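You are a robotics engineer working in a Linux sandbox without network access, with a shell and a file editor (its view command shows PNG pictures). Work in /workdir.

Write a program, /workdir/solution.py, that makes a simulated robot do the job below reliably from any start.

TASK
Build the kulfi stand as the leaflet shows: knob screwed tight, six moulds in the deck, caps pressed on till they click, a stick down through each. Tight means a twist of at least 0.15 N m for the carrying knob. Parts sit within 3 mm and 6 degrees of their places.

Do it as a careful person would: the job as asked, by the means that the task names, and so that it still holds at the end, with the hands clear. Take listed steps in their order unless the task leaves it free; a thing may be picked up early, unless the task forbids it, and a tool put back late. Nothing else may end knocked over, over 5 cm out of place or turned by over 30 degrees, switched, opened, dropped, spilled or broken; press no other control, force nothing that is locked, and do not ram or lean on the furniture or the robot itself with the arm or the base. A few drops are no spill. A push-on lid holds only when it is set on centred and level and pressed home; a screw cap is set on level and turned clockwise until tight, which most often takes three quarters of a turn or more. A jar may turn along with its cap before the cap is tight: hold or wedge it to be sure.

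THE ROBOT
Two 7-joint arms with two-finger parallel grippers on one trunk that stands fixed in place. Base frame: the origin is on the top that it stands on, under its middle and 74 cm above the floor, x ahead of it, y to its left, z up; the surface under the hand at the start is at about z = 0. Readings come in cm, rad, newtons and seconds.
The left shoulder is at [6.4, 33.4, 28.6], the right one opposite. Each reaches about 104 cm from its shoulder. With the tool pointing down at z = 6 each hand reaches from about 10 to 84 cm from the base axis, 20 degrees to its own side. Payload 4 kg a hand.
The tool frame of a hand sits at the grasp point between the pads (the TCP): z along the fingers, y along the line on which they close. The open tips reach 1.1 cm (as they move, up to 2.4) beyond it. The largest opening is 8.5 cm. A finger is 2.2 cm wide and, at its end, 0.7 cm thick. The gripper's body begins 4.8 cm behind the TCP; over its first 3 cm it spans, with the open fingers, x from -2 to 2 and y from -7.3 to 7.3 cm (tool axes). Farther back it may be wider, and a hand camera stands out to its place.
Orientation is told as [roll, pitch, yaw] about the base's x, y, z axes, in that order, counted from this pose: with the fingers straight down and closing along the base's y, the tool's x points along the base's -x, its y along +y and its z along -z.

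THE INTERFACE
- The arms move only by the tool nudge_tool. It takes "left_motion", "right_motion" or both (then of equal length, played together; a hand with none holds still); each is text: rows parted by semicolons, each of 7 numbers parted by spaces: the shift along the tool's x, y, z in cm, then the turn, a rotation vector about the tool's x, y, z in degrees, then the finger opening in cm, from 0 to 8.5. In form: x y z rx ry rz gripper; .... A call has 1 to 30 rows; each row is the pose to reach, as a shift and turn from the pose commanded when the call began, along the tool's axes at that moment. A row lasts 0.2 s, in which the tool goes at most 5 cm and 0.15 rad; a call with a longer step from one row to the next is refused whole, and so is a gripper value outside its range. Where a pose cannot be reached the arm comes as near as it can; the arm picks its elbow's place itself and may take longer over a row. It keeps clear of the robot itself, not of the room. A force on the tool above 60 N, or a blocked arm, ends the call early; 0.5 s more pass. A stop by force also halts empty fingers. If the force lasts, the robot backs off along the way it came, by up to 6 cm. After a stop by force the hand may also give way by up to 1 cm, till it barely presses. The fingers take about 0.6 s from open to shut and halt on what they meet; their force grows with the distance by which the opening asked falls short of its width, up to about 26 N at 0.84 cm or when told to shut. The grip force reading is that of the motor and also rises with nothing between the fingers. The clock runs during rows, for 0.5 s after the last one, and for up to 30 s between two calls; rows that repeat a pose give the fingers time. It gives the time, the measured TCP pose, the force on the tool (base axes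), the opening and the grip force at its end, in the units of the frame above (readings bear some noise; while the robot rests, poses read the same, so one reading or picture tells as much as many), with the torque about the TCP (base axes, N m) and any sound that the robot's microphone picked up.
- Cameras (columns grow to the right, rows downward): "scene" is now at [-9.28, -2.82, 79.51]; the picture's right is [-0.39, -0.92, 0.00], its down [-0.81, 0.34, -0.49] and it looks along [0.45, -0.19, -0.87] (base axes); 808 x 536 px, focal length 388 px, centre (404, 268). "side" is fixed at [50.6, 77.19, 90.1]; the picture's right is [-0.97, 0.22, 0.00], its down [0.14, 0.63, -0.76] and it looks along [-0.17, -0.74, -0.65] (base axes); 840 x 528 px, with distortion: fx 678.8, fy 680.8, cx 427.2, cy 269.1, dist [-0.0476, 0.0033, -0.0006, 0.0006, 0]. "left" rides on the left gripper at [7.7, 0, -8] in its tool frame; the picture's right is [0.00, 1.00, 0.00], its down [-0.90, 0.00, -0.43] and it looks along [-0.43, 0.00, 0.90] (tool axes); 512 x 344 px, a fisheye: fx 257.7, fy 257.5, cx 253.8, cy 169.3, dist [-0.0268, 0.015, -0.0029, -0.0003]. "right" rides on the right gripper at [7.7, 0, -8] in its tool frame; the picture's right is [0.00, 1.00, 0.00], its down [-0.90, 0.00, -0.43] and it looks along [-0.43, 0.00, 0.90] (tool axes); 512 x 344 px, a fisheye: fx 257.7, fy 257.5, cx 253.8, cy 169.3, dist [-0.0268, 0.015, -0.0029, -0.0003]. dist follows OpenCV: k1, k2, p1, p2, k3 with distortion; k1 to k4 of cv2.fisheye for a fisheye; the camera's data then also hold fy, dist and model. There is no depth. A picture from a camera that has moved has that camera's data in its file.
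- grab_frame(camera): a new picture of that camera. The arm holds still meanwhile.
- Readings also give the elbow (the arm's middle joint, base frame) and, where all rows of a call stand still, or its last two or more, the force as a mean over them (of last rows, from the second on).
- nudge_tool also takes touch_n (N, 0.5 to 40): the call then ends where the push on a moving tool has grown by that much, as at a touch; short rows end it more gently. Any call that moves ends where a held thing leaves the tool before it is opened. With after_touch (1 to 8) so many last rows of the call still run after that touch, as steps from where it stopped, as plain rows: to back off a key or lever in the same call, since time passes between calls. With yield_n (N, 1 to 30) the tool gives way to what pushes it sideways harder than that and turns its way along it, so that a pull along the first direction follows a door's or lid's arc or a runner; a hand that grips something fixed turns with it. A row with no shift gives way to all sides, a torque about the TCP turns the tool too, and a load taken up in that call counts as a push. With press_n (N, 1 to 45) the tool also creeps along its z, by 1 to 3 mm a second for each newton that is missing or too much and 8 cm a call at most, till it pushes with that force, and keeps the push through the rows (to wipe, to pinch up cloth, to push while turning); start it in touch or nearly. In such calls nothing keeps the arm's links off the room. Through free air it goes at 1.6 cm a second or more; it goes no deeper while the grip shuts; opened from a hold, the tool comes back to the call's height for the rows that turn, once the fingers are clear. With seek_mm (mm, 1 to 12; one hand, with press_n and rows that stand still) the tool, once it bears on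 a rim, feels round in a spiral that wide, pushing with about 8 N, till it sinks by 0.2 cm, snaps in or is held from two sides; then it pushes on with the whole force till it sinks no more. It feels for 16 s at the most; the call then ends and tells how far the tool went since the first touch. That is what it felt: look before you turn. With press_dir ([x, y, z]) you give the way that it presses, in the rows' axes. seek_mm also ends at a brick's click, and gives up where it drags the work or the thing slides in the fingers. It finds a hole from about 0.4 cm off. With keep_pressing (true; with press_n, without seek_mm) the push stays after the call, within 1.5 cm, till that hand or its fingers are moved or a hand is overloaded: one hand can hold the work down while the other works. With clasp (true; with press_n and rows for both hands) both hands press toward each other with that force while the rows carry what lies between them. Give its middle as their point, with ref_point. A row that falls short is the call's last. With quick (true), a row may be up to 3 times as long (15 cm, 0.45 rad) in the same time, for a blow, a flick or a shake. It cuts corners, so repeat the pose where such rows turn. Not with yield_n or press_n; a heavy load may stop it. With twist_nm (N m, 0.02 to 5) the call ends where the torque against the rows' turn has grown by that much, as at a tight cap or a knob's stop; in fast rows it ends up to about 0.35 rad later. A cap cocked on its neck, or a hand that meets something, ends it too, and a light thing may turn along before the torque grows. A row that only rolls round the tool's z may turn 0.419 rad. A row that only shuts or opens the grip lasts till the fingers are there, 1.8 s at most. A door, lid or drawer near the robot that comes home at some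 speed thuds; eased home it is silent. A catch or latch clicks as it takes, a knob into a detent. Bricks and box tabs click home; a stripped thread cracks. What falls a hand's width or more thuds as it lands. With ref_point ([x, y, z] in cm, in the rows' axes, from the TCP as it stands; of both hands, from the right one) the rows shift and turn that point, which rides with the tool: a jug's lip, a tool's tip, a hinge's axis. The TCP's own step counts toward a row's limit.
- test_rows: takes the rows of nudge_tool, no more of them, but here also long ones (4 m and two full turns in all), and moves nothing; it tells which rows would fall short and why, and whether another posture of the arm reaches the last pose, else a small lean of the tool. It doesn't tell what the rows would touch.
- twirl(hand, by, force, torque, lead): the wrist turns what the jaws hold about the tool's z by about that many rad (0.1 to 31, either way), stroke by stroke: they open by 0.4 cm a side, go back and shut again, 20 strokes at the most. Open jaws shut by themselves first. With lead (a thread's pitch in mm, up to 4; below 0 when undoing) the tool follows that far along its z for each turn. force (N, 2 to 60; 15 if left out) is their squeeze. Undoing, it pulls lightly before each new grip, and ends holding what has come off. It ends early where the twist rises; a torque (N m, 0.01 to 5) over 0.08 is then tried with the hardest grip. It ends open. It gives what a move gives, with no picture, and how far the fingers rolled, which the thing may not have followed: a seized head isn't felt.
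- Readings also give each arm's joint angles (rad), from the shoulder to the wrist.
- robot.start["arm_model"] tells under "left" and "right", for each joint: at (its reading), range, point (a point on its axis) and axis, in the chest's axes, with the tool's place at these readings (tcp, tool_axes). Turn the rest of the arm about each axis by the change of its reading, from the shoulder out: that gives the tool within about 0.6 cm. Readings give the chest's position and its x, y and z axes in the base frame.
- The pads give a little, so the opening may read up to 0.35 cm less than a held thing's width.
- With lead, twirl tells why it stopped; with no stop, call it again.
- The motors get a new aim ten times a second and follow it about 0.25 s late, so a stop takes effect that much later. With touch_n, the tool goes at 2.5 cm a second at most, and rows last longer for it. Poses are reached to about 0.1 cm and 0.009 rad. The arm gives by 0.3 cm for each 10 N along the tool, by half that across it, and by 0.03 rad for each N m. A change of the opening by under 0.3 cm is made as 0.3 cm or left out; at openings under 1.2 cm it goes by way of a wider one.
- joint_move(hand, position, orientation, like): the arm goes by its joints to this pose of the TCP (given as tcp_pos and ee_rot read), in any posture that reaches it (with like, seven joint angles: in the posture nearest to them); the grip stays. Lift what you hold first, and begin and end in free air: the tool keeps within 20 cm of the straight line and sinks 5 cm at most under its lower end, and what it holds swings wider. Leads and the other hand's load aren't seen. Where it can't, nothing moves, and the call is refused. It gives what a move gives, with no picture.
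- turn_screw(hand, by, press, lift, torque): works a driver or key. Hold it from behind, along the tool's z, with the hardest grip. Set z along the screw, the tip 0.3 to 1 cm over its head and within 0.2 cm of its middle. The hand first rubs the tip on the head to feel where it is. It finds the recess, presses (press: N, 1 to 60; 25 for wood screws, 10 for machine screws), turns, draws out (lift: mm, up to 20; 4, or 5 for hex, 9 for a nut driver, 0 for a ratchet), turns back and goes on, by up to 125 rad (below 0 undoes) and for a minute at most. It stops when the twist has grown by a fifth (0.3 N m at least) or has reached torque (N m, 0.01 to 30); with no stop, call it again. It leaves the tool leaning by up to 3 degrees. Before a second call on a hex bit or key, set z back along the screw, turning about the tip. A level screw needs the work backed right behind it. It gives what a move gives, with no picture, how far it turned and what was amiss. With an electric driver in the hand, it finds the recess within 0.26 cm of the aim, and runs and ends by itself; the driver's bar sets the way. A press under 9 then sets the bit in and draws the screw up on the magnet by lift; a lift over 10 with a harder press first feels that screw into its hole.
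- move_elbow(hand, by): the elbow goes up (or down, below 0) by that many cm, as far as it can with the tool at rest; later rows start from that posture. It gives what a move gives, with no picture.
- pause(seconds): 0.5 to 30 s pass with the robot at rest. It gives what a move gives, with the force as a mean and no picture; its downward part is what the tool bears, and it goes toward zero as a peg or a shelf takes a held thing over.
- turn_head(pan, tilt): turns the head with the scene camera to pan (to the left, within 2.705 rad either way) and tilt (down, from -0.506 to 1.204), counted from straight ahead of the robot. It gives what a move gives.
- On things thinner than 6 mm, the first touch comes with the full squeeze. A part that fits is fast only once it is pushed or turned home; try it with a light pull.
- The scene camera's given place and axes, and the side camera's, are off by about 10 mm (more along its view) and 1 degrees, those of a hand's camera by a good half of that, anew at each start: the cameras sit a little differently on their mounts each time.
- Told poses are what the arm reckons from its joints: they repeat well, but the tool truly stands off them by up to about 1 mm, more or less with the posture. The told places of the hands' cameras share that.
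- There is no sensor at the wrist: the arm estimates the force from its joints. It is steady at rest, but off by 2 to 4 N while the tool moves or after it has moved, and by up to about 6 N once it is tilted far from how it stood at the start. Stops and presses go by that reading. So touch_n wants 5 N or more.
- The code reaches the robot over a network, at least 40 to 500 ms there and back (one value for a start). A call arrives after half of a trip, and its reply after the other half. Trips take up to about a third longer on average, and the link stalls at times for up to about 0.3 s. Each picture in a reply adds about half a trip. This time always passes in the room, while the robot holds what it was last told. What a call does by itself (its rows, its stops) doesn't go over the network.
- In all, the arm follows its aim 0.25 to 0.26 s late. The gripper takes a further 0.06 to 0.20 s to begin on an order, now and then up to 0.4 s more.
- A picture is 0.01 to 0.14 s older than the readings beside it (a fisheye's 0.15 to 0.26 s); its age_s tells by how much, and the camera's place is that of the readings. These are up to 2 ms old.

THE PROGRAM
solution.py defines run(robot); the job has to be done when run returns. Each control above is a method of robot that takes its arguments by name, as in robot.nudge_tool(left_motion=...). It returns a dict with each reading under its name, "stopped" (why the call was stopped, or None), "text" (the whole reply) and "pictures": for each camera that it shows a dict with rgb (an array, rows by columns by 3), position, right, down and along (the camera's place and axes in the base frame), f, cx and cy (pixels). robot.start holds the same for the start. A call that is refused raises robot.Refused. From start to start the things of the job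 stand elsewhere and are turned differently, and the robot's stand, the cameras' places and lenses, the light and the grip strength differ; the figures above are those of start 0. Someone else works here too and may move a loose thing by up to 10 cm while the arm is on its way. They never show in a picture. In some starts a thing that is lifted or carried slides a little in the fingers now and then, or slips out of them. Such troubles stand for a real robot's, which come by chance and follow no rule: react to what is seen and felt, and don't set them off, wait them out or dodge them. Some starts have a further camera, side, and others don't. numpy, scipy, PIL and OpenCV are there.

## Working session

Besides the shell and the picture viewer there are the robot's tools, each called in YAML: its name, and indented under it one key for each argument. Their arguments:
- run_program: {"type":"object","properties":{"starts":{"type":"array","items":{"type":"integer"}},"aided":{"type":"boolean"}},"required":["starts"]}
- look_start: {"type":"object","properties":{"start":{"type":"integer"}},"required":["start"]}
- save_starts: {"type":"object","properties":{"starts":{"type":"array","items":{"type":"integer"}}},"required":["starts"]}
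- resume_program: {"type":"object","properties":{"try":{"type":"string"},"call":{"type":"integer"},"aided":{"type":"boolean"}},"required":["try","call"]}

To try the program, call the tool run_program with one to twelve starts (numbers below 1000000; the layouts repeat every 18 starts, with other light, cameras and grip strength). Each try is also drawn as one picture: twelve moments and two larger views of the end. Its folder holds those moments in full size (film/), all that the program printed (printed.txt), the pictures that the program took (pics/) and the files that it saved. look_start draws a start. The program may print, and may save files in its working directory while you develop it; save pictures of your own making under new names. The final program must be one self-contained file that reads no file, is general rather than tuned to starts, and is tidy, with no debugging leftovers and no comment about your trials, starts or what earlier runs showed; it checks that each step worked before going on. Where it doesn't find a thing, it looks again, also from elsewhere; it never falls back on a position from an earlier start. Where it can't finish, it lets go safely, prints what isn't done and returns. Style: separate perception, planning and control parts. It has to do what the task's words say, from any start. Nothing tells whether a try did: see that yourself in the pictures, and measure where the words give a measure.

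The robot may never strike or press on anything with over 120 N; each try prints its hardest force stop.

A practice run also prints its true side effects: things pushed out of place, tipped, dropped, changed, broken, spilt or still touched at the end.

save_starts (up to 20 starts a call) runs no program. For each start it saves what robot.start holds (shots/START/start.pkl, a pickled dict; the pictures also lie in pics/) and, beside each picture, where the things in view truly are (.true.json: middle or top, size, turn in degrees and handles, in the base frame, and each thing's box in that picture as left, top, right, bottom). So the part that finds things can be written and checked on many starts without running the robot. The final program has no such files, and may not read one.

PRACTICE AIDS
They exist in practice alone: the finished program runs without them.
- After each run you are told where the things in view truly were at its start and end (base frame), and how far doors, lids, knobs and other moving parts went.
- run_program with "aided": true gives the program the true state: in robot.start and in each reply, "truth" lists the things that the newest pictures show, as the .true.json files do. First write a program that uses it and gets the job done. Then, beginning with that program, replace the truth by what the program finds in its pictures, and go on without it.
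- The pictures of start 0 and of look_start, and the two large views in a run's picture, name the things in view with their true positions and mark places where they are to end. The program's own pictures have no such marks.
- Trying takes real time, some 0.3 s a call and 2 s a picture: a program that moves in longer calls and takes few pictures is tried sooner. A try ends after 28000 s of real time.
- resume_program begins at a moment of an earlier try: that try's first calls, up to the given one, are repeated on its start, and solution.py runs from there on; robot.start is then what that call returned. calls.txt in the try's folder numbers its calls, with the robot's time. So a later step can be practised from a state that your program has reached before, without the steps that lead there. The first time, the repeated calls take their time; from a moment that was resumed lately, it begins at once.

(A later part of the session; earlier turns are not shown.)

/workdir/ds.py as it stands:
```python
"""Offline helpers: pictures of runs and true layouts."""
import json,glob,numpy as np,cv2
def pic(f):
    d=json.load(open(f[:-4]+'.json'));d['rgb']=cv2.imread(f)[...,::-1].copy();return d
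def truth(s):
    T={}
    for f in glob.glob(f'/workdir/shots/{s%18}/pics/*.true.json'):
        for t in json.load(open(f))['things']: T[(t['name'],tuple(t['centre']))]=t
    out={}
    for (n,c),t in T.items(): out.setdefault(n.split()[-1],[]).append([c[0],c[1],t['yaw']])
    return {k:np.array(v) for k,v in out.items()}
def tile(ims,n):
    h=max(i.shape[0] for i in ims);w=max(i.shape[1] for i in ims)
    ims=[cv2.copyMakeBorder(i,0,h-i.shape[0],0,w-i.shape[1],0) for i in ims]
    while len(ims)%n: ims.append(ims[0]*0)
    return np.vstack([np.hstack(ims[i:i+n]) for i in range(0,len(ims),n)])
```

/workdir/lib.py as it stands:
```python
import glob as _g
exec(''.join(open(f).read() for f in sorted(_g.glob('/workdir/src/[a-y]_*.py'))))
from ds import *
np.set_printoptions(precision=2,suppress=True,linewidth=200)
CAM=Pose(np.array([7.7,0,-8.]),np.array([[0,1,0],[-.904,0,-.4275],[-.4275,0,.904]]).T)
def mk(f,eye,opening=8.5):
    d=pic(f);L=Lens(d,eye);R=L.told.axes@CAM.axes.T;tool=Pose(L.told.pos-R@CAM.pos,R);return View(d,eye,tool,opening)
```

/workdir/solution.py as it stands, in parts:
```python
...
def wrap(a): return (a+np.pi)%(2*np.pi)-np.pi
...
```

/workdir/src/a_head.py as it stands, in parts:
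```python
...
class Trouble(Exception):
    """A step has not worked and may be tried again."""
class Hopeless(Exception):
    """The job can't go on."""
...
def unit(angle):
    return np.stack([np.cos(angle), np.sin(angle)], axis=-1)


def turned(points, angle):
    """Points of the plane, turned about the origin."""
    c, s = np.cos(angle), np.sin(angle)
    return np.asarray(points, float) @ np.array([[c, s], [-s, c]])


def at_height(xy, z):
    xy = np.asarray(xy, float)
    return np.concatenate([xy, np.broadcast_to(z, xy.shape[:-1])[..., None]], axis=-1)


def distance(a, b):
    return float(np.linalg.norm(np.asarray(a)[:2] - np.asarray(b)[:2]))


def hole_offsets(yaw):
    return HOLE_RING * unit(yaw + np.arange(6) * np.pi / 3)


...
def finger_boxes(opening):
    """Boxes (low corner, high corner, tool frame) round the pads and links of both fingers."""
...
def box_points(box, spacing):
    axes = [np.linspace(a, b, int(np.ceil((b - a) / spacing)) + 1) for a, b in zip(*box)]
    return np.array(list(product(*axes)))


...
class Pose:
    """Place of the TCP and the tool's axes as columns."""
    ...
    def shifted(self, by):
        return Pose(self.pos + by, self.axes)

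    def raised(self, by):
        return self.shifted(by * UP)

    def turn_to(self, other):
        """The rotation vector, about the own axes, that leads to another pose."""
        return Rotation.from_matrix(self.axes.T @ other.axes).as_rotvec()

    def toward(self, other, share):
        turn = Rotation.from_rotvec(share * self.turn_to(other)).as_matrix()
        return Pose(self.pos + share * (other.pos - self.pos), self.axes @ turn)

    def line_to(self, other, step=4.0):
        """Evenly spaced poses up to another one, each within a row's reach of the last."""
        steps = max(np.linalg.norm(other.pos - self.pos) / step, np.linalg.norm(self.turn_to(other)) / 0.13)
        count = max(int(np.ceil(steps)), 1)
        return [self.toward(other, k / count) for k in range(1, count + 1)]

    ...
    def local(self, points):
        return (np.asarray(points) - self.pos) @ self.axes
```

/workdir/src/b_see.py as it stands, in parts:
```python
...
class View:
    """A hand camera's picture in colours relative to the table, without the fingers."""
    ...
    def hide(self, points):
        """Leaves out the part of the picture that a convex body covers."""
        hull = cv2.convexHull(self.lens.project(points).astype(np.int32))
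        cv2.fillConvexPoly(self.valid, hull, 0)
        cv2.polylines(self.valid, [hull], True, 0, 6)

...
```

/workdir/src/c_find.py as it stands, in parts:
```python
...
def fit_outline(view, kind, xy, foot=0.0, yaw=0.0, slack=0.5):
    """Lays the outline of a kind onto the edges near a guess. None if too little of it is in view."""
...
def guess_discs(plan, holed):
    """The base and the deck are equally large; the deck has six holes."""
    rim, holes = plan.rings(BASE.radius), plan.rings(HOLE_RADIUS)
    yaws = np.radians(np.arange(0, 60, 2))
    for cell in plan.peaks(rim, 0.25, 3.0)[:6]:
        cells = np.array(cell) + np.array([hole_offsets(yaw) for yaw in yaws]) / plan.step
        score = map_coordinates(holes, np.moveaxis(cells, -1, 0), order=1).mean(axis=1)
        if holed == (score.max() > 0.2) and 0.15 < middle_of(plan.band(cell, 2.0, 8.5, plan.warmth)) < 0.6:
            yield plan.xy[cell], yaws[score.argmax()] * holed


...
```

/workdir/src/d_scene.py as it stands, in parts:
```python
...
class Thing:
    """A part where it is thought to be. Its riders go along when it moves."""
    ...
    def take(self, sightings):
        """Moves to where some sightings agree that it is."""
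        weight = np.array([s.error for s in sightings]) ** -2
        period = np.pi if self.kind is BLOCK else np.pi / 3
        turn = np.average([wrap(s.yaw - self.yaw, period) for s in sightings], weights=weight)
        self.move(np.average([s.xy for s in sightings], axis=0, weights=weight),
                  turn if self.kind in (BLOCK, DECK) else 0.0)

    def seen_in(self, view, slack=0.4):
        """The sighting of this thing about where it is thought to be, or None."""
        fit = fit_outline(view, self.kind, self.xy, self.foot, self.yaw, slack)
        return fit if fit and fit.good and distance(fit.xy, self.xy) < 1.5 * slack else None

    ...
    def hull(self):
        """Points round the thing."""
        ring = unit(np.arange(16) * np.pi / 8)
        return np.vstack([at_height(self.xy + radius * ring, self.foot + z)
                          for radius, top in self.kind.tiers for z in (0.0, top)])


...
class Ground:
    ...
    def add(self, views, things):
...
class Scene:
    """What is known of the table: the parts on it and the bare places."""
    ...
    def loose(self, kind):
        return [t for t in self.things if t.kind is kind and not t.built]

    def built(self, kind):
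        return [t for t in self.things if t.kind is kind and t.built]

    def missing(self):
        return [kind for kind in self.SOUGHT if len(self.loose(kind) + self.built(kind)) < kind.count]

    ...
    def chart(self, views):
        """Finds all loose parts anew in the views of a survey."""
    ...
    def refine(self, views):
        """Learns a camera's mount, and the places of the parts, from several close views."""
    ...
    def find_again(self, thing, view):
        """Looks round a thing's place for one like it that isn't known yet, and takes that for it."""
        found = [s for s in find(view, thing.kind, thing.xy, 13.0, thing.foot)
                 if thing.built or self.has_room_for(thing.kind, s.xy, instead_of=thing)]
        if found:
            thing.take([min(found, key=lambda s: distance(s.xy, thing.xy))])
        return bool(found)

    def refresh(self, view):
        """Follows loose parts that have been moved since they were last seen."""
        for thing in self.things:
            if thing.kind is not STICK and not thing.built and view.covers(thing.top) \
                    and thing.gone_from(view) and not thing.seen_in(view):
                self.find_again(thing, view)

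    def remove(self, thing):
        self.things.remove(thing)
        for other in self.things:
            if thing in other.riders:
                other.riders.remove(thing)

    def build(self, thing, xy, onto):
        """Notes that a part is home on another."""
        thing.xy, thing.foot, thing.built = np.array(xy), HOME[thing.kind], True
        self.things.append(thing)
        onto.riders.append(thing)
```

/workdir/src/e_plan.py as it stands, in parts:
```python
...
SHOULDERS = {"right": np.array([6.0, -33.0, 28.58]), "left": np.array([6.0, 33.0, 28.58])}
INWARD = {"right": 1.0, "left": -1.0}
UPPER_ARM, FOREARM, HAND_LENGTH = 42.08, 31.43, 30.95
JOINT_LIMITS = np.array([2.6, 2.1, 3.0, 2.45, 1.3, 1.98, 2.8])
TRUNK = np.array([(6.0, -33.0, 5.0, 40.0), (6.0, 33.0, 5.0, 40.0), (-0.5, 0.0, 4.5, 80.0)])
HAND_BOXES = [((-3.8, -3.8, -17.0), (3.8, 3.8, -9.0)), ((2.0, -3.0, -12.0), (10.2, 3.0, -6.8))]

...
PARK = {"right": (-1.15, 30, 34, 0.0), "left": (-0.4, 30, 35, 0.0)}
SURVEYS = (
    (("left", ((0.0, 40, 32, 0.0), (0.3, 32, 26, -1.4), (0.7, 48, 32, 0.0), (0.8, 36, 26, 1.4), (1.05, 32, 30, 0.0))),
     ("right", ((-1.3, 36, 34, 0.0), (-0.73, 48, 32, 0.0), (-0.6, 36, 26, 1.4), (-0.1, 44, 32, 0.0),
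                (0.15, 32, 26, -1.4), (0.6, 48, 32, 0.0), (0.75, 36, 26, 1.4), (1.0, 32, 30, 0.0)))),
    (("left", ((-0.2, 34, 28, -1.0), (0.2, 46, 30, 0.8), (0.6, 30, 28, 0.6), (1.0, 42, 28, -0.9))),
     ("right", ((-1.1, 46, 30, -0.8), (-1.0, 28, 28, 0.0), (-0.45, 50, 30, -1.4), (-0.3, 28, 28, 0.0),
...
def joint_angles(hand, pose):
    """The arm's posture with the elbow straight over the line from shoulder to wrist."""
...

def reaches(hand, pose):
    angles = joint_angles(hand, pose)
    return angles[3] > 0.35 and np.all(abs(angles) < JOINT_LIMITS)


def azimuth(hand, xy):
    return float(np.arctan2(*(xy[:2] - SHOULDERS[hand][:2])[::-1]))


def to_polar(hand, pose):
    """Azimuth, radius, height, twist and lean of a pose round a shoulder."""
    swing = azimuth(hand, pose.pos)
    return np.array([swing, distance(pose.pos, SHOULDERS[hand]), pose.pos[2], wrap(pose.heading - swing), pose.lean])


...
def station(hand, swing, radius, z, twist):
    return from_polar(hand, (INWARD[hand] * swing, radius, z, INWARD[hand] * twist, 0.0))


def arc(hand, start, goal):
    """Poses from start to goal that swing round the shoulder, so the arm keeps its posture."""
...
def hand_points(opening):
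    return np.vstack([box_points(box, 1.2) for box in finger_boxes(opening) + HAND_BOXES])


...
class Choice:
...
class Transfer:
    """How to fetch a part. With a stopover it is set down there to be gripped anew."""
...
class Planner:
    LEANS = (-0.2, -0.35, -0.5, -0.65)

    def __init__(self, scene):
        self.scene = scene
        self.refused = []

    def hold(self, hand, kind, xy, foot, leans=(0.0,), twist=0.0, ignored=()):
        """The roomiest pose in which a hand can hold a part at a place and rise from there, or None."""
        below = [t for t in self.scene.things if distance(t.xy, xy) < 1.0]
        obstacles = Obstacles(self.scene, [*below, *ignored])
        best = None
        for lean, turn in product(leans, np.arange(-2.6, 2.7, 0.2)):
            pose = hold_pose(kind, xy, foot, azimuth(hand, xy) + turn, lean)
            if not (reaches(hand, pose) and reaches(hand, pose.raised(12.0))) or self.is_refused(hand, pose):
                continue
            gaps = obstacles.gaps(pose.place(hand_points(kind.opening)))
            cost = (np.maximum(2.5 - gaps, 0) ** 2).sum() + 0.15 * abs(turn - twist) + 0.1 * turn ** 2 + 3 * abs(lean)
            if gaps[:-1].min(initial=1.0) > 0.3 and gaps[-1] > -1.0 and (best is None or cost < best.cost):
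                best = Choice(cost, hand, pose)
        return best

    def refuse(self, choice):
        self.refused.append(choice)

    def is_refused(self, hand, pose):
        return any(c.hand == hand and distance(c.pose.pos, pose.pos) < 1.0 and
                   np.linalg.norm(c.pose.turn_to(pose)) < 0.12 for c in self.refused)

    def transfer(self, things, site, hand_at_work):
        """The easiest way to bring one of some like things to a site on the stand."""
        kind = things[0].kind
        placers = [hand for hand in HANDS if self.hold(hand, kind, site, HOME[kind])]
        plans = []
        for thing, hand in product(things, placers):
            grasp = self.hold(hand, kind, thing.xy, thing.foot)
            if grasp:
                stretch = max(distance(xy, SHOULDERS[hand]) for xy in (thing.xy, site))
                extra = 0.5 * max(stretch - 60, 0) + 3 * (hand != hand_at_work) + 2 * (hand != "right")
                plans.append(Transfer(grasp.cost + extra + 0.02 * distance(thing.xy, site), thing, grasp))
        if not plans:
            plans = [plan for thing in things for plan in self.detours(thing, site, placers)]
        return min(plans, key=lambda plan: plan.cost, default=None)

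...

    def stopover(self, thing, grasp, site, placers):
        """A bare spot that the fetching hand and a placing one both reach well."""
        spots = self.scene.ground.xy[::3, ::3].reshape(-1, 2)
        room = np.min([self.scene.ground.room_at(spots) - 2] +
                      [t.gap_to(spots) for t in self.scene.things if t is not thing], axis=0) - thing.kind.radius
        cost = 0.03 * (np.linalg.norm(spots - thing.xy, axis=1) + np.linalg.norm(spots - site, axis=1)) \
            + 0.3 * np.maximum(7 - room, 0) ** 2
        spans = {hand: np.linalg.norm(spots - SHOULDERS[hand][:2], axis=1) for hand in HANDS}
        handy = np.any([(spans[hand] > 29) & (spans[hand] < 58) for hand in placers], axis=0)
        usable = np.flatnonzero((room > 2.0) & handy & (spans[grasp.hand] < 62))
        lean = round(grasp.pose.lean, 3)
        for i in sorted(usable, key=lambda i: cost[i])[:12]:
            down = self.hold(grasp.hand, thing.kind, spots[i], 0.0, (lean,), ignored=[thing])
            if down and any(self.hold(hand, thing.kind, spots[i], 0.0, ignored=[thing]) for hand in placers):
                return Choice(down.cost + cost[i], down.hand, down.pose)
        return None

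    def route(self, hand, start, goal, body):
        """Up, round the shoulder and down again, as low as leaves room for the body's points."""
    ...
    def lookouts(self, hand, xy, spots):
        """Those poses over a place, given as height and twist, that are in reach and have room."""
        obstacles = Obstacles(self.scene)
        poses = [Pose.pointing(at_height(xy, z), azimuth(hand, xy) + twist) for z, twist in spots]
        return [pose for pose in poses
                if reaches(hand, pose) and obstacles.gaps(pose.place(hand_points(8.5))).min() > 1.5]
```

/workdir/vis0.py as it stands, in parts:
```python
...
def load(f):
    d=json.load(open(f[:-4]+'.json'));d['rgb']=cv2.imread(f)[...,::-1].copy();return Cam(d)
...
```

```bash
cd /workdir && cat > src/f_control.py <<'EOF'


# ======================================================================================
# Control
# ======================================================================================

POINTING_DOWN = np.diag([-1.0, 1.0, -1.0])


class Dropped(Trouble):
    """The part has left the fingers."""


class Arm:
    """One arm: its last readings, the pose that it was last told, and the part that it holds."""

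    def __init__(self, robot, hand):
        self.robot, self.hand, self.eye = robot, hand, Eye()
        self.load, self.offset = None, np.zeros(3)
        self.note(robot.start)
        self.aim, self.opening = self.pose, min(self.width, 8.5)

    def note(self, reply):
        self.reply = reply
        turn = Rotation.from_euler("xyz", self.reading("ee_rot")).as_matrix()
        self.pose = Pose(self.reading("tcp_pos"), turn @ POINTING_DOWN)
        self.width = float(self.reading("width"))

    def reading(self, name):
        return np.array(self.reply[f"{self.hand}_{name}"], float)

    @property
    def foot(self):
        """Where the foot of the held part is."""
        return self.pose.place(self.offset)

    def carried(self):
        """The held part where it is now."""
        return Thing(self.load.kind, self.foot[:2], self.pose.heading + self.load.yaw, self.foot[2])

    def body(self):
        """Points round the hand and what it holds, in the tool frame."""
        if self.load is None:
            return hand_points(self.opening)
        return np.vstack([hand_points(self.load.kind.width), self.pose.local(self.carried().hull())])

    def rows(self, poses):
        rows = [(*self.aim.local(pose.pos), *np.degrees(self.aim.turn_to(pose)), self.opening) for pose in poses]
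        return {f"{self.hand}_motion": "; ".join(" ".join(f"{v:.4f}" for v in row) for row in rows)}

    def can_follow(self, poses):
        return "fall short" not in self.robot.test_rows(**self.rows(poses))["text"]

    def play(self, poses, **options):
        """One call of rows. Tells whether it was stopped."""
        self.note(self.robot.nudge_tool(**self.rows(poses), **options))
        stopped = bool(self.reply["stopped"])
        close = np.linalg.norm(self.pose.pos - poses[-1].pos) < 0.2 \
            and np.linalg.norm(self.pose.turn_to(poses[-1])) < 0.02
        self.aim = poses[-1].toward(self.pose, 0.5) if close and not stopped else self.pose
        if self.load is not None and self.width < 0.6 * self.load.kind.width - 0.1:
            name, self.load = self.load.kind.name, None
            raise Dropped(f"the {name} has slipped out of the fingers")
        return stopped

    def follow(self, poses):
        """Goes through free air and comes to rest."""
        poses = poses + poses[-1:]
        for chunk in np.array_split(np.arange(len(poses)), -(-len(poses) // 20)):
            stopped = self.play([poses[i] for i in chunk])
            if stopped or np.linalg.norm(self.pose.pos - poses[chunk[-1]].pos) > 1.0:
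                raise Trouble(f"the {self.hand} hand didn't get where it was sent")

    def go(self, pose, step=3.0):
        self.follow(self.aim.line_to(pose, step))

    def rise(self, by):
        self.play(self.aim.line_to(self.aim.raised(by), 2.0))

    def straighten(self, pose):
        """Goes by the joints into the posture that the planner reckons with."""
        orientation = Rotation.from_matrix(pose.axes @ POINTING_DOWN).as_euler("xyz")
        self.note(self.robot.joint_move(hand=self.hand, position=pose.pos.tolist(), orientation=orientation.tolist(),
                                        like=joint_angles(self.hand, pose).tolist()))
        self.aim = self.pose

    def centre(self, xy, tolerance):
        """Shifts sideways till the held part is over xy."""
        for _ in range(4):
            error = xy - self.foot[:2]
            if np.linalg.norm(error) < tolerance:
                break
            self.play(self.aim.line_to(self.aim.shifted([*error, 0.0])))

    def lower(self, by, force=6.0):
        """Goes down gently. Tells whether it has met something."""
        return self.play(self.aim.line_to(self.aim.raised(-by), max(0.3, by / 28)), touch_n=force)

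    def press(self, force):
        """Pushes down and eases off again. Tells whether a snap was heard."""
        at_rest = self.reading("force")[2]
        self.play([self.aim] * 8, press_n=force)
        heard = any(word in self.reply["text"].partition("heard")[2] for word in ("snap", "click"))
        for _ in range(3):
            push = self.reading("force")[2] - at_rest
            if push > 1.0:
                self.play([self.aim.raised(min(0.03 * push + 0.05, 1.0))] * 2)
        return heard

    def roll(self, angle, sink, step, **options):
        """Turns about the tool's axis, going down by sink meanwhile. Tells how far it has turned."""
        start = self.aim
        count = int(np.ceil(abs(angle) / step))
        poses = [Pose(start.place([0, 0, sink * share]), start.axes @ Rotation.from_rotvec([0, 0, angle * share]).as_matrix())
                 for share in np.arange(1, count + 1) / count]
        if not self.play(poses, **options):
            return angle
        return angle / 2 + wrap(start.turn_to(self.pose)[2] - angle / 2)

    def grip(self, opening):
        self.opening = opening
        self.play([self.aim] * 2)

    def seize(self, thing):
        """Shuts the fingers on a thing. Tells whether they hold something of its width."""
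        self.grip(0.0)
        if abs(self.width - thing.kind.width) > 0.3:
            return False
        self.offset = self.pose.local(at_height(thing.xy, thing.foot)) * [1, 0, 1]
        self.load = Thing(thing.kind, np.zeros(2), thing.yaw - self.pose.heading)
        return True

    def release(self):
        """Opens the fingers. Returns the part as it is left."""
        thing, self.load = self.carried(), None
        self.grip(thing.kind.opening)
        return thing

    def look(self):
        """Takes a picture. A held part is measured in it and then left out of it."""
        picture = self.robot.grab_frame(camera=self.hand)["pictures"][self.hand]
        view = View(picture, self.eye, self.pose, self.width)
        if self.load is not None:
            held = self.carried()
            fit = held.kind is not STICK and held.seen_in(view)
            if fit:
                held.take([fit])
                self.offset = self.pose.local(at_height(held.xy, held.foot))
                self.load.yaw = held.yaw - self.pose.heading
            view.hide(held.hull())
        return view
EOF
cat > src/g_job.py <<'EOF'


# ======================================================================================
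# The job
# ======================================================================================

def search_pattern(step):
    """Offsets at which to try a fit: the middle, then two rings round it."""
    inner, outer = unit(np.array([0, 3, 1, 4, 2, 5]) * np.pi / 3), unit(np.arange(12) * np.pi / 6)
    return np.vstack([np.zeros((1, 2)), step * inner, 2 * step * outer])


class Job:
    ATTEMPTS = 8
    SEARCH_STEP = {DECK: 0.13, KNOB: 0.13, MOULD: 0.4, CAP: 0.12, STICK: 0.35}
    STROKE, PITCH = 4.4, 0.125

    def __init__(self, robot):
        self.arms = {hand: Arm(robot, hand) for hand in HANDS}
        self.arm = self.arms["right"]
        self.acquainted = set()
        self.scene = Scene()
        self.planner = Planner(self.scene)

    # ---- the steps of the leaflet

    def steps(self):
        yield "finding the parts", self.begin
        yield "the deck", self.fit_deck
        yield "the knob", self.fit_knob
        for name, step in (("mould", self.fit_mould), ("cap", self.fit_cap), ("stick", self.fit_stick)):
            for number in range(1, 7):
                yield f"{name} {number}", step

    def begin(self):
        for hand in ("left", "right"):
            arm = self.arms[hand]
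            arm.opening = 8.5
            arm.rise(max(36.0 - arm.pose.pos[2], 0.5))
            arm.straighten(station(hand, *PARK[hand]))
        self.scene.groups += self.survey()

    def fit_deck(self):
        base = self.stand()
        if self.arm.load is None:
            self.take_over(self.plan(DECK, base.xy).grasp.hand, base.xy)
            self.inspect(base)
            self.fetch(DECK, base.xy)
        self.insert(base, lambda: base.xy)
        deck = self.let_go(base.xy, None)
        deck.riders.append(base)
        base.built = True
        self.inspect(deck)

    def fit_knob(self):
        deck = self.stand()
        self.fetch(KNOB, deck.xy)
        self.insert(deck, lambda: deck.xy)
        self.screw()
        self.let_go(deck.xy, deck)
        self.inspect(deck)

    def fit_mould(self):
        deck = self.stand()

        def free_hole():
            holes = deck.xy + hole_offsets(deck.yaw)
            return next(xy for xy in holes if all(distance(xy, m.xy) > 3 for m in self.scene.built(MOULD)))

        self.fetch(MOULD, free_hole())
        self.insert(deck, free_hole)
        self.check(self.let_go(free_hole(), deck))

    def fit_cap(self):
        mould = next(m for m in self.scene.built(MOULD) if not m.riders)
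        self.fetch(CAP, mould.xy)
        self.insert(mould, lambda: mould.xy)
        if not any(self.arm.press(force) for force in (24, 30, 36)):
            raise Trouble("the cap didn't click")
        self.check(self.let_go(self.arm.foot[:2], mould))

    def fit_stick(self):
        cap = next(c for c in self.scene.built(CAP) if not c.riders)
        self.fetch(STICK, cap.xy)
        self.insert(cap, lambda: cap.xy)
        self.let_go(cap.xy, cap)

    def stand(self):
        return (self.scene.built(DECK) or self.scene.loose(BASE))[0]

    # ---- getting about

    def travel(self, pose):
        arm = self.arm
        arm.follow(self.planner.route(arm.hand, arm.aim, pose, arm.body()))

    def park(self):
        self.travel(station(self.arm.hand, *PARK[self.arm.hand]))

    def change_to(self, hand):
        if hand != self.arm.hand:
            self.park()
            self.arm = self.arms[hand]

    def take_over(self, hand, xy):
        """Makes a hand the one at work. The first time, its camera is calibrated over xy."""
        self.change_to(hand)
        if hand not in self.acquainted:
            self.arm.opening = 8.5
            spots = ((27, 1.0), (19, 2.1), (19, 0.0), (19, -2.1), (27, -1.0))
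            self.scene.refine([self.look_from(pose) for pose in self.planner.lookouts(hand, xy, spots)])
            self.acquainted.add(hand)

    # ---- looking

    def look_from(self, pose):
        self.travel(pose)
        return self.arm.look()

    def survey(self):
        """Looks over the whole table, and from further places if a part is still missing."""
        views = []
        for tour in SURVEYS:
            for hand, stations in tour:
                self.change_to(hand)
                self.arm.opening = 8.5
                for place in stations:
                    self.arm.follow(arc(hand, self.arm.aim, station(hand, *place)))
                    views.append(self.arm.look())
            sightings = self.scene.chart(views)
            if not self.scene.missing():
                return sightings
        raise Hopeless("not found: " + ", ".join(kind.name for kind in self.scene.missing()))

    def measure(self, thing, view):
        """Takes a thing's place from a view. Tells whether it was found."""
        self.scene.refresh(view)
        fit = thing.seen_in(view)
        if fit:
            thing.take([fit])
        return bool(fit) or self.scene.find_again(thing, view)

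    def inspect(self, thing):
        """Looks at a thing from above, and from other sides if it isn't found."""
        twist = np.clip(to_polar(self.arm.hand, self.arm.aim)[3], -1.0, 1.0)
        for pose in self.planner.lookouts(self.arm.hand, thing.xy, ((19, twist), (27, 0.0), (29, 1.6), (29, -1.6))):
            if self.measure(thing, self.look_from(pose)):
                return
        if thing.built or self.arm.load:
            raise Trouble(f"the {thing.kind.name} can't be seen")
        self.park()
        self.survey()
        raise Trouble(f"the {thing.kind.name} wasn't where it had been")

    def check(self, thing):
        """Makes sure that a part that has just been let go sits in its place."""
        place = thing.xy
        if not self.measure(thing, self.arm.look()):
            self.inspect(thing)
        if distance(place, thing.xy) > 0.6:
            raise Trouble(f"the {thing.kind.name} isn't in its place")

    # ---- fetching

    def plan(self, kind, site):
        if not self.scene.loose(kind):
            self.survey()
        plan = self.planner.transfer(self.scene.loose(kind), site, self.arm.hand)
        if plan is None:
            raise Hopeless(f"no hand can get at a {kind.name}")
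        return plan

    def fetch(self, kind, site):
        """Ends with a part of this kind in a hand that can bring it to the site."""
        for _ in range(self.ATTEMPTS):
            if self.arm.load is not None:
                return
            plan = self.plan(kind, site)
            self.take_over(plan.grasp.hand, plan.grasp.pose.pos[:2] if plan.stopover else site)
            if self.pick(plan.thing, plan.grasp) and plan.stopover:
                self.set_down(plan.stopover.pose)
        if self.arm.load is None:
            raise Trouble(f"no {kind.name} could be picked up")

    def pick(self, thing, grasp):
        """Tells whether the thing is in the hand; if it has moved, the grasp has to be planned anew."""
        arm, kind, planned_at = self.arm, thing.kind, thing.xy
        guide = self.scene.loose(BLOCK)[0] if kind is STICK else thing
        arm.opening = kind.opening
        self.travel(grasp.pose.raised(12.0))
        if not arm.can_follow(arm.aim.line_to(grasp.pose)):
            self.planner.refuse(grasp)
            return False
        for height in (4.0, 0.0):
            if not self.measure(guide, arm.look()):
                self.inspect(guide)
                return False
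            if distance(planned_at, thing.xy) > 0.6:
                return False
            pose = grasp.pose.shifted([*(thing.xy - planned_at), 0.0])
            arm.go(pose.raised(max(height, 2.5)))
        blocked = arm.lower(arm.pose.pos[2] - pose.pos[2])
        if blocked or not arm.seize(thing):
            arm.grip(kind.opening)
            arm.rise(6.0)
            return False
        self.scene.remove(thing)
        arm.rise(5.0 if kind is STICK else 2.0)
        return True

    def set_down(self, pose):
        arm = self.arm
        self.travel(pose.raised(2.0))
        arm.lower(arm.foot[2] + 0.3)
        thing = arm.release()
        thing.foot = 0.0
        self.scene.things.append(thing)
        arm.rise(6.0)

    # ---- fitting

    def insert(self, guide, site):
        """Brings the held part to a site, which goes with the guide, and lowers it in till it stands."""
        arm, kind = self.arm, self.arm.load.kind
        self.sight(guide, site)
        inside = ENTRY[kind] - 0.25 if kind in (KNOB, CAP) else HOME[kind] + 0.4
        step = self.SEARCH_STEP[kind]
        for offset in search_pattern(step):
            arm.go(arm.aim.shifted(at_height(site() + offset, ENTRY[kind] + 0.7) - arm.foot))
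            arm.centre(site() + offset, step / 3)
            met = arm.lower(arm.foot[2] - HOME[kind] + 0.6)
            if met and inside < arm.foot[2] < ENTRY[kind] - 1.0:
                met = arm.lower(arm.foot[2] - HOME[kind] + 0.6, 8.0)
            if not met:
                break
            if arm.foot[2] < inside:
                return
            arm.rise(ENTRY[kind] + 0.7 - arm.foot[2])
        raise Trouble(f"the {kind.name} didn't go in")

    def sight(self, guide, site):
        """Measures the guide, looking past the held part, and ends high over the site."""
        arm, kind = self.arm, self.arm.load.kind
        twist = self.STROKE / 2 if kind is KNOB else 0.0 if kind is DECK else to_polar(arm.hand, arm.aim)[3]
        for _ in range(3):
            planned_at = site()
            choice = self.planner.hold(arm.hand, kind, planned_at, HOME[kind], twist=twist, keen=kind in (KNOB, DECK))
            if choice is None:
                raise Hopeless(f"the {arm.hand} hand can't reach the stand")
            tallest = max(t.foot + t.kind.height for t in self.scene.things if distance(t.xy, self.stand().xy) < 9)
            above = choice.pose.raised(tallest + 2.7 - HOME[kind])
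            aside = [0.0, 19.0 * -INWARD[arm.hand], -5.0] if kind is DECK else [-5.0, 0.0, 0.0]
            if not self.measure(guide, self.look_from(above.shifted(above.axes @ aside))):
                self.inspect(guide)
            if distance(planned_at, site()) < 1.0:
                self.travel(above.shifted([*(site() - planned_at), 0.0]))
                return
        raise Trouble("the stand doesn't keep its place")

    def screw(self):
        """Turns the knob clockwise, stroke by stroke, till the twist shows that it is tight."""
        arm, turned_in = self.arm, 0.0
        while turned_in < 60.0:
            start = arm.aim
            step = 0.4 if turned_in < 28.0 else 0.15
            angle = arm.roll(self.STROKE, self.STROKE * self.PITCH / (2 * np.pi), step, twist_nm=2 * TIGHT)
            turned_in += angle
            if angle < self.STROKE and abs(arm.reading("moment")[2]) > 1.3 * TIGHT:
                return
            knob = arm.release()
            arm.roll(-angle, 0.0, 0.4)
            arm.go(start.at(z=arm.pose.pos[2]))
            if not arm.seize(knob):
                raise Trouble("the knob has come off")
        raise Trouble("the knob doesn't get tight")

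    def let_go(self, xy, onto):
        thing = self.arm.release()
        self.scene.build(thing, xy, onto)
        self.arm.rise(6.0)
        return thing

    # ---- the whole

    def attempt(self, step):
        for _ in range(self.ATTEMPTS):
            try:
                return step()
            except Trouble as trouble:
                print(f"trying again: {trouble}")
                self.arm.rise(5.0)
                if isinstance(trouble, Dropped):
                    raise Hopeless(str(trouble))
        raise Hopeless("it failed again and again")

    def run(self):
        to_do = list(self.steps())
        try:
            while to_do:
                self.attempt(to_do[0][1])
                to_do.pop(0)
            print("The kulfi stand is built.")
        except Hopeless as reason:
            print(f"Stopped: {reason}. Not done: {', '.join(name for name, _ in to_do)}.")
        self.park()


def run(robot):
    Job(robot).run()
EOF
python - <<'EOF'
import os;os.chdir('/workdir')
s=open('src/e_plan.py').read()
s=s.replace("leans=(0.0,), twist=0.0, ignored=()):","leans=(0.0,), twist=0.0, keen=False, ignored=()):")
s=s.replace("+ 0.15 * abs(turn - twist) + 0.1 * turn ** 2 + 3 * abs(lean)","+ (20 if keen else 0.15) * abs(turn - twist) \\\n                + 0.1 * turn ** 2 + 3 * abs(lean)")
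open('src/e_plan.py','w').write(s)
s=open('src/d_scene.py').read()
s=s.replace("        onto.riders.append(thing)\n","        if onto:\n            onto.riders.append(thing)\n")
open('src/d_scene.py','w').write(s)
EOF
cat > src/z_dev.py <<'EOF'


# ---------------- development only
import sys as _sys, traceback as _tb, pickle as _pk
_LOG = open("log.txt", "w")
_JOB = []
def log(*a):
    print(*a, file=_LOG, flush=True)
def _r(v, n=2):
    return np.round(np.asarray(v, float), n).tolist()
def _stack():
    f, names = _sys._getframe(2), []
    while f:
        if f.f_code.co_name not in ("run", "attempt", "<module>", "play", "<listcomp>", "<genexpr>", "wrapper") and f.f_code.co_filename == _stack.__code__.co_filename:
            names.append(f.f_code.co_name)
        f = f.f_back
    return ">".join(names[::-1])
class Spy:
    def __init__(self, robot):
        self._robot, self.start, self.Refused, self.n = robot, robot.start, robot.Refused, 0
    def __getattr__(self, name):
        def wrapper(**kw):
            self.n += 1
            where = _stack()
            try:
                o = getattr(self._robot, name)(**kw)
            except self.Refused as e:
                log(self.n, where, "REFUSED", name, e); raise
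            h = "left" if "left_motion" in kw or "left" in (kw.get("hand"), kw.get("camera")) else "right"
            opts = {k: v for k, v in kw.items() if not k.endswith("motion") and k not in ("camera", "hand", "like", "orientation", "position")}
            if name == "test_rows":
                log(self.n, where, "test:", o["text"][:300].replace("\n", " ")); return o
            if name == "grab_frame":
                log(self.n, where, "PIC", h); return o
            heard = [l for l in o["text"].split("\n") if "heard" in l]
            tr = ""
            p = np.array(o[h + "_tcp_pos"])
            near = [t for t in o.get("truth", []) if np.hypot(*(p[:2] - t["centre"][:2])) < 2.5]
            if near:
                tr = " T " + "; ".join("%s %s z%s y%s t%s" % (t["name"][-5:], t["centre"][:2], t["foot_top_z"][0], t["yaw"], t["tilt"]) for t in near[-3:])
            q = o[h + "_joint angles"]
            log(self.n, "%.0fs" % o["time"], where, h[0], _r(p), "F", _r(o[h + "_force"], 0), "Mz %.2f" % o[h + "_moment"][2], "w", o[h + "_width"],
                "q3 %.1f q7 %.1f" % (q[2], q[6]), opts or "", ("STOP " + o["stopped"][:100]) if o["stopped"] else "", *heard, tr)
            return o
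        return wrapper
def _trace(cls, name, say):
    f = getattr(cls, name)
    def wrapper(self, *a, **k):
        r = f(self, *a, **k)
        text = say(self, r, *a)
        if text: log("   #", name, text)
        return r
    setattr(cls, name, wrapper)
def _fit(f):
    return "None" if not f else "%s yaw %.3f g %.2f sup %.2f seen %.2f" % (_r(f.xy), f.yaw, f.growth, f.support, f.seen)
def _seen(self, r, view, *a):
    return "%s at %s z%.2f: %s" % (self.kind.name, _r(self.xy), self.foot, _fit(r) if r else "NOT " + _fit(fit_outline(view, self.kind, self.xy, self.foot, self.yaw, .4)))
_trace(Thing, "seen_in", _seen)
_trace(Scene, "find_again", lambda s, r, t, v: "%s %s %s" % (t.kind.name, r, _r(t.xy)))
_trace(Scene, "chart", lambda s, r, v: "; ".join("%s %s %.2f" % (t.kind.name, _r(t.xy, 1), t.merit) for t in s.things if t.kind is not STICK))
_trace(Scene, "calibrate", lambda s, r, v, g: " ".join(str(_r(np.r_[e.mount[:3], np.degrees(e.mount[3:])])) for e in dict.fromkeys(x.lens.eye for x in v)))
_trace(Arm, "look", lambda s, r: s.load and "offset %s" % _r(s.offset))
_trace(Planner, "transfer", lambda s, r, *a: r and "%s %s cost %.1f %s twist %.1f lean %.2f stop %s" % (r.thing.kind.name, _r(r.thing.xy), r.cost, r.grasp.hand, *to_polar(r.grasp.hand, r.grasp.pose)[3:], r.stopover and _r(r.stopover.pose.pos)))
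def run(robot):
    import builtins
    plain = builtins.print
    def both(*a, **k):
        plain(*a, **k)
        if "file" not in k: plain("!!", *a, file=_LOG, flush=True)
    globals()["print"] = both
    try:
        Job(Spy(robot)).run()
    except Exception:
        log(_tb.format_exc()); raise
EOF
cat > mk.sh <<'EOF'
#!/bin/bash
cd /workdir
if [ "$1" = final ]; then cat src/[a-y]_*.py > solution.py; else cat src/[a-z]_*.py > solution.py; fi
python -c "import ast;ast.parse(open('solution.py').read())" && python -m pyflakes solution.py 2>/dev/null; wc -l solution.py
EOF
chmod +x mk.sh; ./mk.sh
cat > t_plan.py <<'EOF'
from lib import *
import time,sys
for s in map(int,sys.argv[1:]):
    eyes={h:Eye() for h in HANDS}
    V=[mk(f,eyes['right']) for f in sorted(glob.glob(f'runs/011_start{s}/pics/*right.png'))[1:]]
    V+=[mk(f,eyes['left']) for f in sorted(glob.glob(f'runs/011_start{s}/pics/*left.png'))[1:][3:]]
    t=time.time();sc=Scene();sc.chart(V);P=Planner(sc);print('==',s,'missing',[k.name for k in sc.missing()],'%.1fs'%(time.time()-t))
    base=sc.loose(BASE)[0];hand='right';at={h:station(h,*PARK[h]) for h in HANDS}
    for kind in (DECK,KNOB,MOULD,CAP,STICK):
        txt=[];t=time.time()
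        for i in range(kind.count):
            site=base.xy+(hole_offsets(0)[i] if kind.count>1 else 0)
            for k in range(2):
                p=P.transfer(sc.loose(kind),site,hand)
                if p is None: print('NONE',kind.name,[t.xy for t in sc.loose(kind)]);break
                hand=p.grasp.hand;P.route(hand,at[hand],p.grasp.pose.raised(12),hand_points(kind.opening))
                sc.remove(p.thing);body=np.vstack([hand_points(kind.width),p.grasp.pose.local(p.thing.hull())])
                goal=p.stopover.pose.raised(2) if p.stopover else P.hold(hand,kind,site,HOME[kind]).pose.raised((17 if kind is STICK else 13)-HOME[kind])
                r=P.route(hand,p.grasp.pose.raised(5 if kind is STICK else 2),goal,body);at[hand]=goal
                txt.append('%s%s c%.0f tw%.1f z%.0f'%(hand[0],p.thing.xy.round().astype(int).tolist(),p.cost,to_polar(hand,p.grasp.pose)[3],max(q.pos[2] for q in r))+(' LEAN%.2f>%s'%(p.grasp.pose.lean,p.stopover.pose.pos[:2].round()) if p.stopover else ''))
                if not p.stopover: sc.build(p.thing,site,None);break
                p.thing.xy=p.stopover.pose.place(p.grasp.pose.local(at_height(p.thing.xy,0)))[:2];sc.things.append(p.thing)
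        print('  ',kind.name,'%.1fs'%(time.time()-t),'; '.join(txt))
EOF
python t_plan.py 1 2 8
```

```text
1478 solution.py
== 1 missing [] 7.5s
   deck 0.2s r[45, 7] c1 tw0.0 z16
   knob 0.5s r[12, -43] c5 tw0.0 z7 LEAN-0.50>[ 30. -52.]; r[30, -52] c1 tw0.0 z20
   mould 1.6s r[49, -13] c0 tw0.0 z22; r[28, -4] c0 tw0.0 z22; r[30, 5] c0 tw0.0 z22; r[11, -2] c1 tw-1.2 z22; l[10, -12] c8 tw0.0 z22; r[29, -37] c3 tw0.6 z21 LEAN-0.20>[ 15. -13.]; l[15, -13] c9 tw0.0 z22
   cap 3.9s r[54, -57] c4 tw0.0 z17; r[21, -57] c1 tw0.0 z21; r[45, -60] c1 tw0.0 z21; r[51, -31] c2 tw-0.8 z17; l[20, -23] c8 tw-1.8 z17; r[23, -45] c2 tw0.0 z7 LEAN-0.20>[ 27. -55.]; r[27, -55] c1 tw0.0 z21
   stick 2.4s r[39, -39] c2 tw0.2 z30; r[43, -38] c1 tw-1.4 z31; r[44, -43] c3 tw0.4 z30; r[40, -43] c1 tw-0.8 z30; r[44, -47] c1 tw0.4 z30; r[40, -48] c0 tw0.0 z30
== 2 missing [] 7.5s
   deck 0.1s l[42, 33] c6 tw0.0 z16
   knob 0.2s l[31, -12] c2 tw-0.4 z16
   mould 1.6s l[36, 19] c2 tw0.0 z22; l[27, 8] c2 tw0.0 z22; l[26, 15] c2 tw0.0 z22; l[14, 8] c2 tw0.0 z22; r[10, 22] c5 tw-2.4 z22; l[24, 38] c3 tw0.0 z12 LEAN-0.20>[33. 20.]; l[33, 20] c3 tw0.0 z22
   cap 2.7s l[21, -4] c3 tw0.0 z17; l[11, -12] c3 tw0.0 z17; l[34, -20] c3 tw-1.6 z17; r[55, -24] c4 tw0.0 z17; r[42, -35] c2 tw-2.2 z21; l[26, -29] c8 tw0.0 z21
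   stick 2.4s r[46, -17] c5 tw-0.2 z30; r[42, -18] c1 tw1.2 z30; r[43, -27] c3 tw0.0 z30; r[43, -22] c1 tw-0.4 z30; r[47, -22] c1 tw1.0 z30; r[47, -26] c0 tw0.0 z30
== 8 missing [] 7.3s
   deck 0.1s r[43, 2] c1 tw0.0 z16
   knob 0.2s r[56, -59] c1 tw0.0 z16Traceback (most recent call last):
  File "/workdir/t_plan.py", line 16, in <module>
    hand=p.grasp.hand;P.route(hand,at[hand],p.grasp.pose.raised(12),hand_points(kind.opening))
                      ~~~~~~~^^^^^^^^^^^^^^^^^^^^^^^^^^^^^^^^^^^^^^^^^^^^^^^^^^^^^^^^^^^^^^^^^
  File "<string>", line 935, in route
lib.Trouble: there is no free way for the left hand
```

```bash
cd /workdir && python - <<'EOF'
s=open('src/e_plan.py').read()
s=s.replace('''def reaches(hand, pose):
    angles = joint_angles(hand, pose)
    return angles[3] > 0.35 and np.all(abs(angles) < JOINT_LIMITS)
''','''def reaches(hand, pose):
    """Whether the joints allow a pose, with the arm clear of the mast and of the other shoulder."""
    angles = joint_angles(hand, pose)
    shoulder = SHOULDERS[hand][:2]
    arm = np.linspace(shoulder, (pose.pos - HAND_LENGTH * pose.axes[:, 2])[:2], 20)
    return angles[3] > 0.35 and np.all(abs(angles) < JOINT_LIMITS) \\
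        and np.linalg.norm(arm - MAST, axis=1).min() > 10.5 and distance(arm[-1], shoulder * [1, -1]) > 20.0
''')
s=s.replace('''TRUNK = np.array([(6.0, -33.0, 5.0, 40.0), (6.0, 33.0, 5.0, 40.0), (-0.5, 0.0, 4.5, 80.0)])''','''MAST = (-0.5, 0.0)
TRUNK = np.array([(6.0, -33.0, 5.0, 40.0), (6.0, 33.0, 5.0, 40.0), (*MAST, 4.5, 80.0)])''')
s=s.replace("HAND_BOXES = [((-3.8, -3.8, -17.0), (3.8, 3.8, -9.0))","HAND_BOXES = [((-3.8, -3.8, -22.0), (3.8, 3.8, -9.0))")
s=s.replace('''    return np.vstack([box_points(box, 1.2) for box in finger_boxes(opening) + HAND_BOXES])''','''    """Points all over the hand, closest together at the fingertips."""
    return np.vstack([box_points(box, 0.8 + 0.15 * abs(box[0][2])) for box in finger_boxes(opening) + HAND_BOXES])''')
a=s.index("        plans = []\n        for thing, hand in product(things, placers):");b=s.index("    def stopover(")
s=s[:a]+'''
        def toll(hand, *places):
            stretch = max(distance(xy, SHOULDERS[hand]) for xy in places)
            return max(stretch - 58, 0) + 3 * (hand != hand_at_work) + 2 * (hand != "right")

        plans = []
        for thing, hand in product(things, placers):
            grasp = self.hold(hand, kind, thing.xy, thing.foot)
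            if grasp:
                cost = grasp.cost + toll(hand, thing.xy, site) + 0.02 * distance(thing.xy, site)
                plans.append(Transfer(cost, thing, grasp))
        if kind not in (DECK, STICK) and all(plan.cost > self.DETOUR for plan in plans):
            for thing, hand in product(things, HANDS):
                grasp = self.hold(hand, kind, thing.xy, thing.foot, (0.0, *self.LEANS))
                if grasp and (grasp.pose.lean < -0.1 or hand not in placers or toll(hand, site) > 6):
                    stopover = self.stopover(thing, grasp, site, placers)
                    if stopover:
                        cost = self.DETOUR + grasp.cost + stopover.cost + toll(hand, thing.xy)
                        plans.append(Transfer(cost, thing, grasp, stopover))
        return min(plans, key=lambda plan: plan.cost, default=None)

'''+s[b:]
s=s.replace("    LEANS = (-0.2, -0.35, -0.5, -0.65)\n","    LEANS = (-0.2, -0.35, -0.5, -0.65)\n    DETOUR = 4.0\n")
s=s.replace("np.linalg.norm(c.pose.turn_to(pose)) < 0.12","np.linalg.norm(c.pose.turn_to(pose)) < 0.25")
s=s.replace('''        handy = np.any([(spans[hand] > 29) & (spans[hand] < 58) for hand in placers], axis=0)
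        usable = np.flatnonzero((room > 2.0) & handy & (spans[grasp.hand] < 62))''','''        placer = min(placers, key=lambda hand: distance(site, SHOULDERS[hand]) + 10 * (hand != grasp.hand))
        usable = np.flatnonzero((room > 2.0) & (abs(spans[placer] - 43) < 14) & (spans[grasp.hand] < 58))''')
s=s.replace('''            if down and any(self.hold(hand, thing.kind, spots[i], 0.0, ignored=[thing]) for hand in placers):
                return Choice(down.cost + cost[i], down.hand, down.pose)''','''            if down and self.hold(placer, thing.kind, spots[i], 0.0, ignored=[thing]):
                return down''')
open('src/e_plan.py','w').write(s)
s=open('src/g_job.py').read()
s=s.replace('''        self.travel(grasp.pose.raised(12.0))
        if not arm.can_follow(arm.aim.line_to(grasp.pose)):
            self.planner.refuse(grasp)
            return False
''','''        way = self.planner.route(arm.hand, arm.aim, grasp.pose.raised(12.0), arm.body())
        if not arm.can_follow(way[::-3][::-1] + [grasp.pose]):
            self.planner.refuse(grasp)
            return False
        arm.follow(way)
''').replace('''        for _ in range(self.ATTEMPTS):
            if self.arm.load is not None:''','''        for _ in range(2 * self.ATTEMPTS):
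            if self.arm.load is not None:''')
open('src/g_job.py','w').write(s)
EOF
python t_plan.py 1 2 3 4 5 6 7 8 9 10 11 12 2>&1 | grep -v "stick\|==.*\[\]" | sed 's/ z[0-9]*//g; s/ tw0.0//g; s/, /,/g'
```

```text
   deck 0.1s r[45,7] c1
   knob 0.3s r[12,-43] c7 LEAN-0.50>[ 30. -52.]; r[30,-52] c1
   mould 1.4s r[49,-13] c0; r[28,-4] c0; r[30,5] c0; r[11,-2] c1 tw-1.2; r[10,-12] c5 LEAN-0.20>[21. -7.]; r[21,-7] c0; r[29,-37] c5 tw0.6 LEAN-0.20>[21. -7.]; r[21,-7] c1
   cap 1.8s r[54,-57] c1; r[21,-57] c1; r[45,-60] c1; r[51,-31] c2 tw-0.8; r[23,-45] c5 LEAN-0.20>[ 27. -55.]; r[27,-55] c1; r[20,-23] c17 tw1.3 LEAN-0.65>[21. -6.]; r[21,-7] c1
   deck 0.1s l[42,33] c6
   knob 0.1s l[31,-12] c2 tw-0.4
   mould 1.2s l[36,19] c2; l[27,8] c2; l[26,15] c2; l[14,8] c2; l[24,38] c7 LEAN-0.20>[33. 17.]; l[33,17] c2; l[10,22] c9 LEAN-0.50>[24.  8.]; l[24,8] c2
   cap 2.0s l[21,-4] c3; r[55,-24] c4; r[34,-20] c1 tw2.4; r[42,-35] c2 tw-2.2; r[11,-12] c5 LEAN-0.20>[ 24. -10.]; r[24,-10] c0; r[26,-29] c6 LEAN-0.35>[ 30. -16.]; r[30,-16] c1 tw-0.2
   deck 0.2s r[45,12] c2
   knob 0.1s r[50,-3] c2 tw-0.2
   mould 1.1s r[43,-2] c0; r[21,0] c0; r[23,7] c0; r[12,-5] c1 tw-1.0; r[25,21] c1; r[4,8] c8 tw-1.2 LEAN-0.35>[18.  2.]; r[18,2] c1
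   cap 1.7s r[22,-9] c1; r[32,-42] c1 tw-0.2; r[30,-49] c1; r[48,-52] c1 tw-0.2; r[18,-34] c7 LEAN-0.50>[ 33. -49.]; r[33,-49] c1; r[21,-20] c7 tw1.4 LEAN-0.50>[21. -7.]; r[21,-7] c1
   deck 0.1s r[48,1] c1
   knob 0.2s r[26,-33] c9 tw-1.6 LEAN-0.65>[ 37. -13.]; r[36,-13] c0 tw-0.2
   mould 1.1s r[26,-17] c1; r[26,-5] c1; r[26,8] c1; r[11,0] c1 tw-1.2; r[26,-26] c5 LEAN-0.20>[ 30. -16.]; r[30,-16] c0; r[16,-14] c5 LEAN-0.20>[ 30. -16.]; r[30,-16] c0
   cap 1.8s r[27,-51] c1; r[30,-61] c1; r[36,-50] c2 tw-2.6; r[16,-56] c5 LEAN-0.20>[ 30. -52.]; r[30,-52] c0; r[18,-47] c6 LEAN-0.35>[ 30. -52.]; r[30,-52] c0; r[15,-25] c7 LEAN-0.50>[ 30. -16.]; r[30,-16] c0
   deck 0.1s r[46,-7] c1
   knob 0.2s r[52,-76] c6 tw2.0
   mould 1.2s r[35,-23] c0; r[29,-9] c1; r[15,-6] c1; r[25,-25] c5 LEAN-0.20>[ 33. -22.]; r[33,-22] c0; r[22,-35] c6 LEAN-0.35>[ 33. -22.]; r[33,-22] c1; r[13,-21] c7 LEAN-0.50>[ 33. -22.]; r[33,-22] c1
   cap 1.3s r[31,-60] c1; r[22,-63] c1; r[32,-71] c1; r[25,-75] c1 tw0.6; r[14,-55] c5 LEAN-0.20>[ 27. -55.]; r[27,-55] c0; r[19,-42] c7 tw-0.2 LEAN-0.50>[ 27. -55.]; r[27,-55] c0
   deck 0.1s l[43,27] c6
   knob 0.2s l[45,9] c4 tw-2.0
   mould 0.9s l[37,9] c2; l[21,0] c2 tw0.4; l[12,0] c3 tw0.6; r[17,13] c3; r[25,20] c1; r[14,20] c6 tw-1.8 LEAN-0.20>[21. 11.]; r[21,11] c1
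Traceback (most recent call last):
  File "/workdir/t_plan.py",line 19,in <module>
    r=P.route(hand,p.grasp.pose.raised(5 if kind is STICK else 2),goal,body);at[hand]=goal
  File "<string>",line 945,in route
lib.Trouble: there is no free way for the right hand
```

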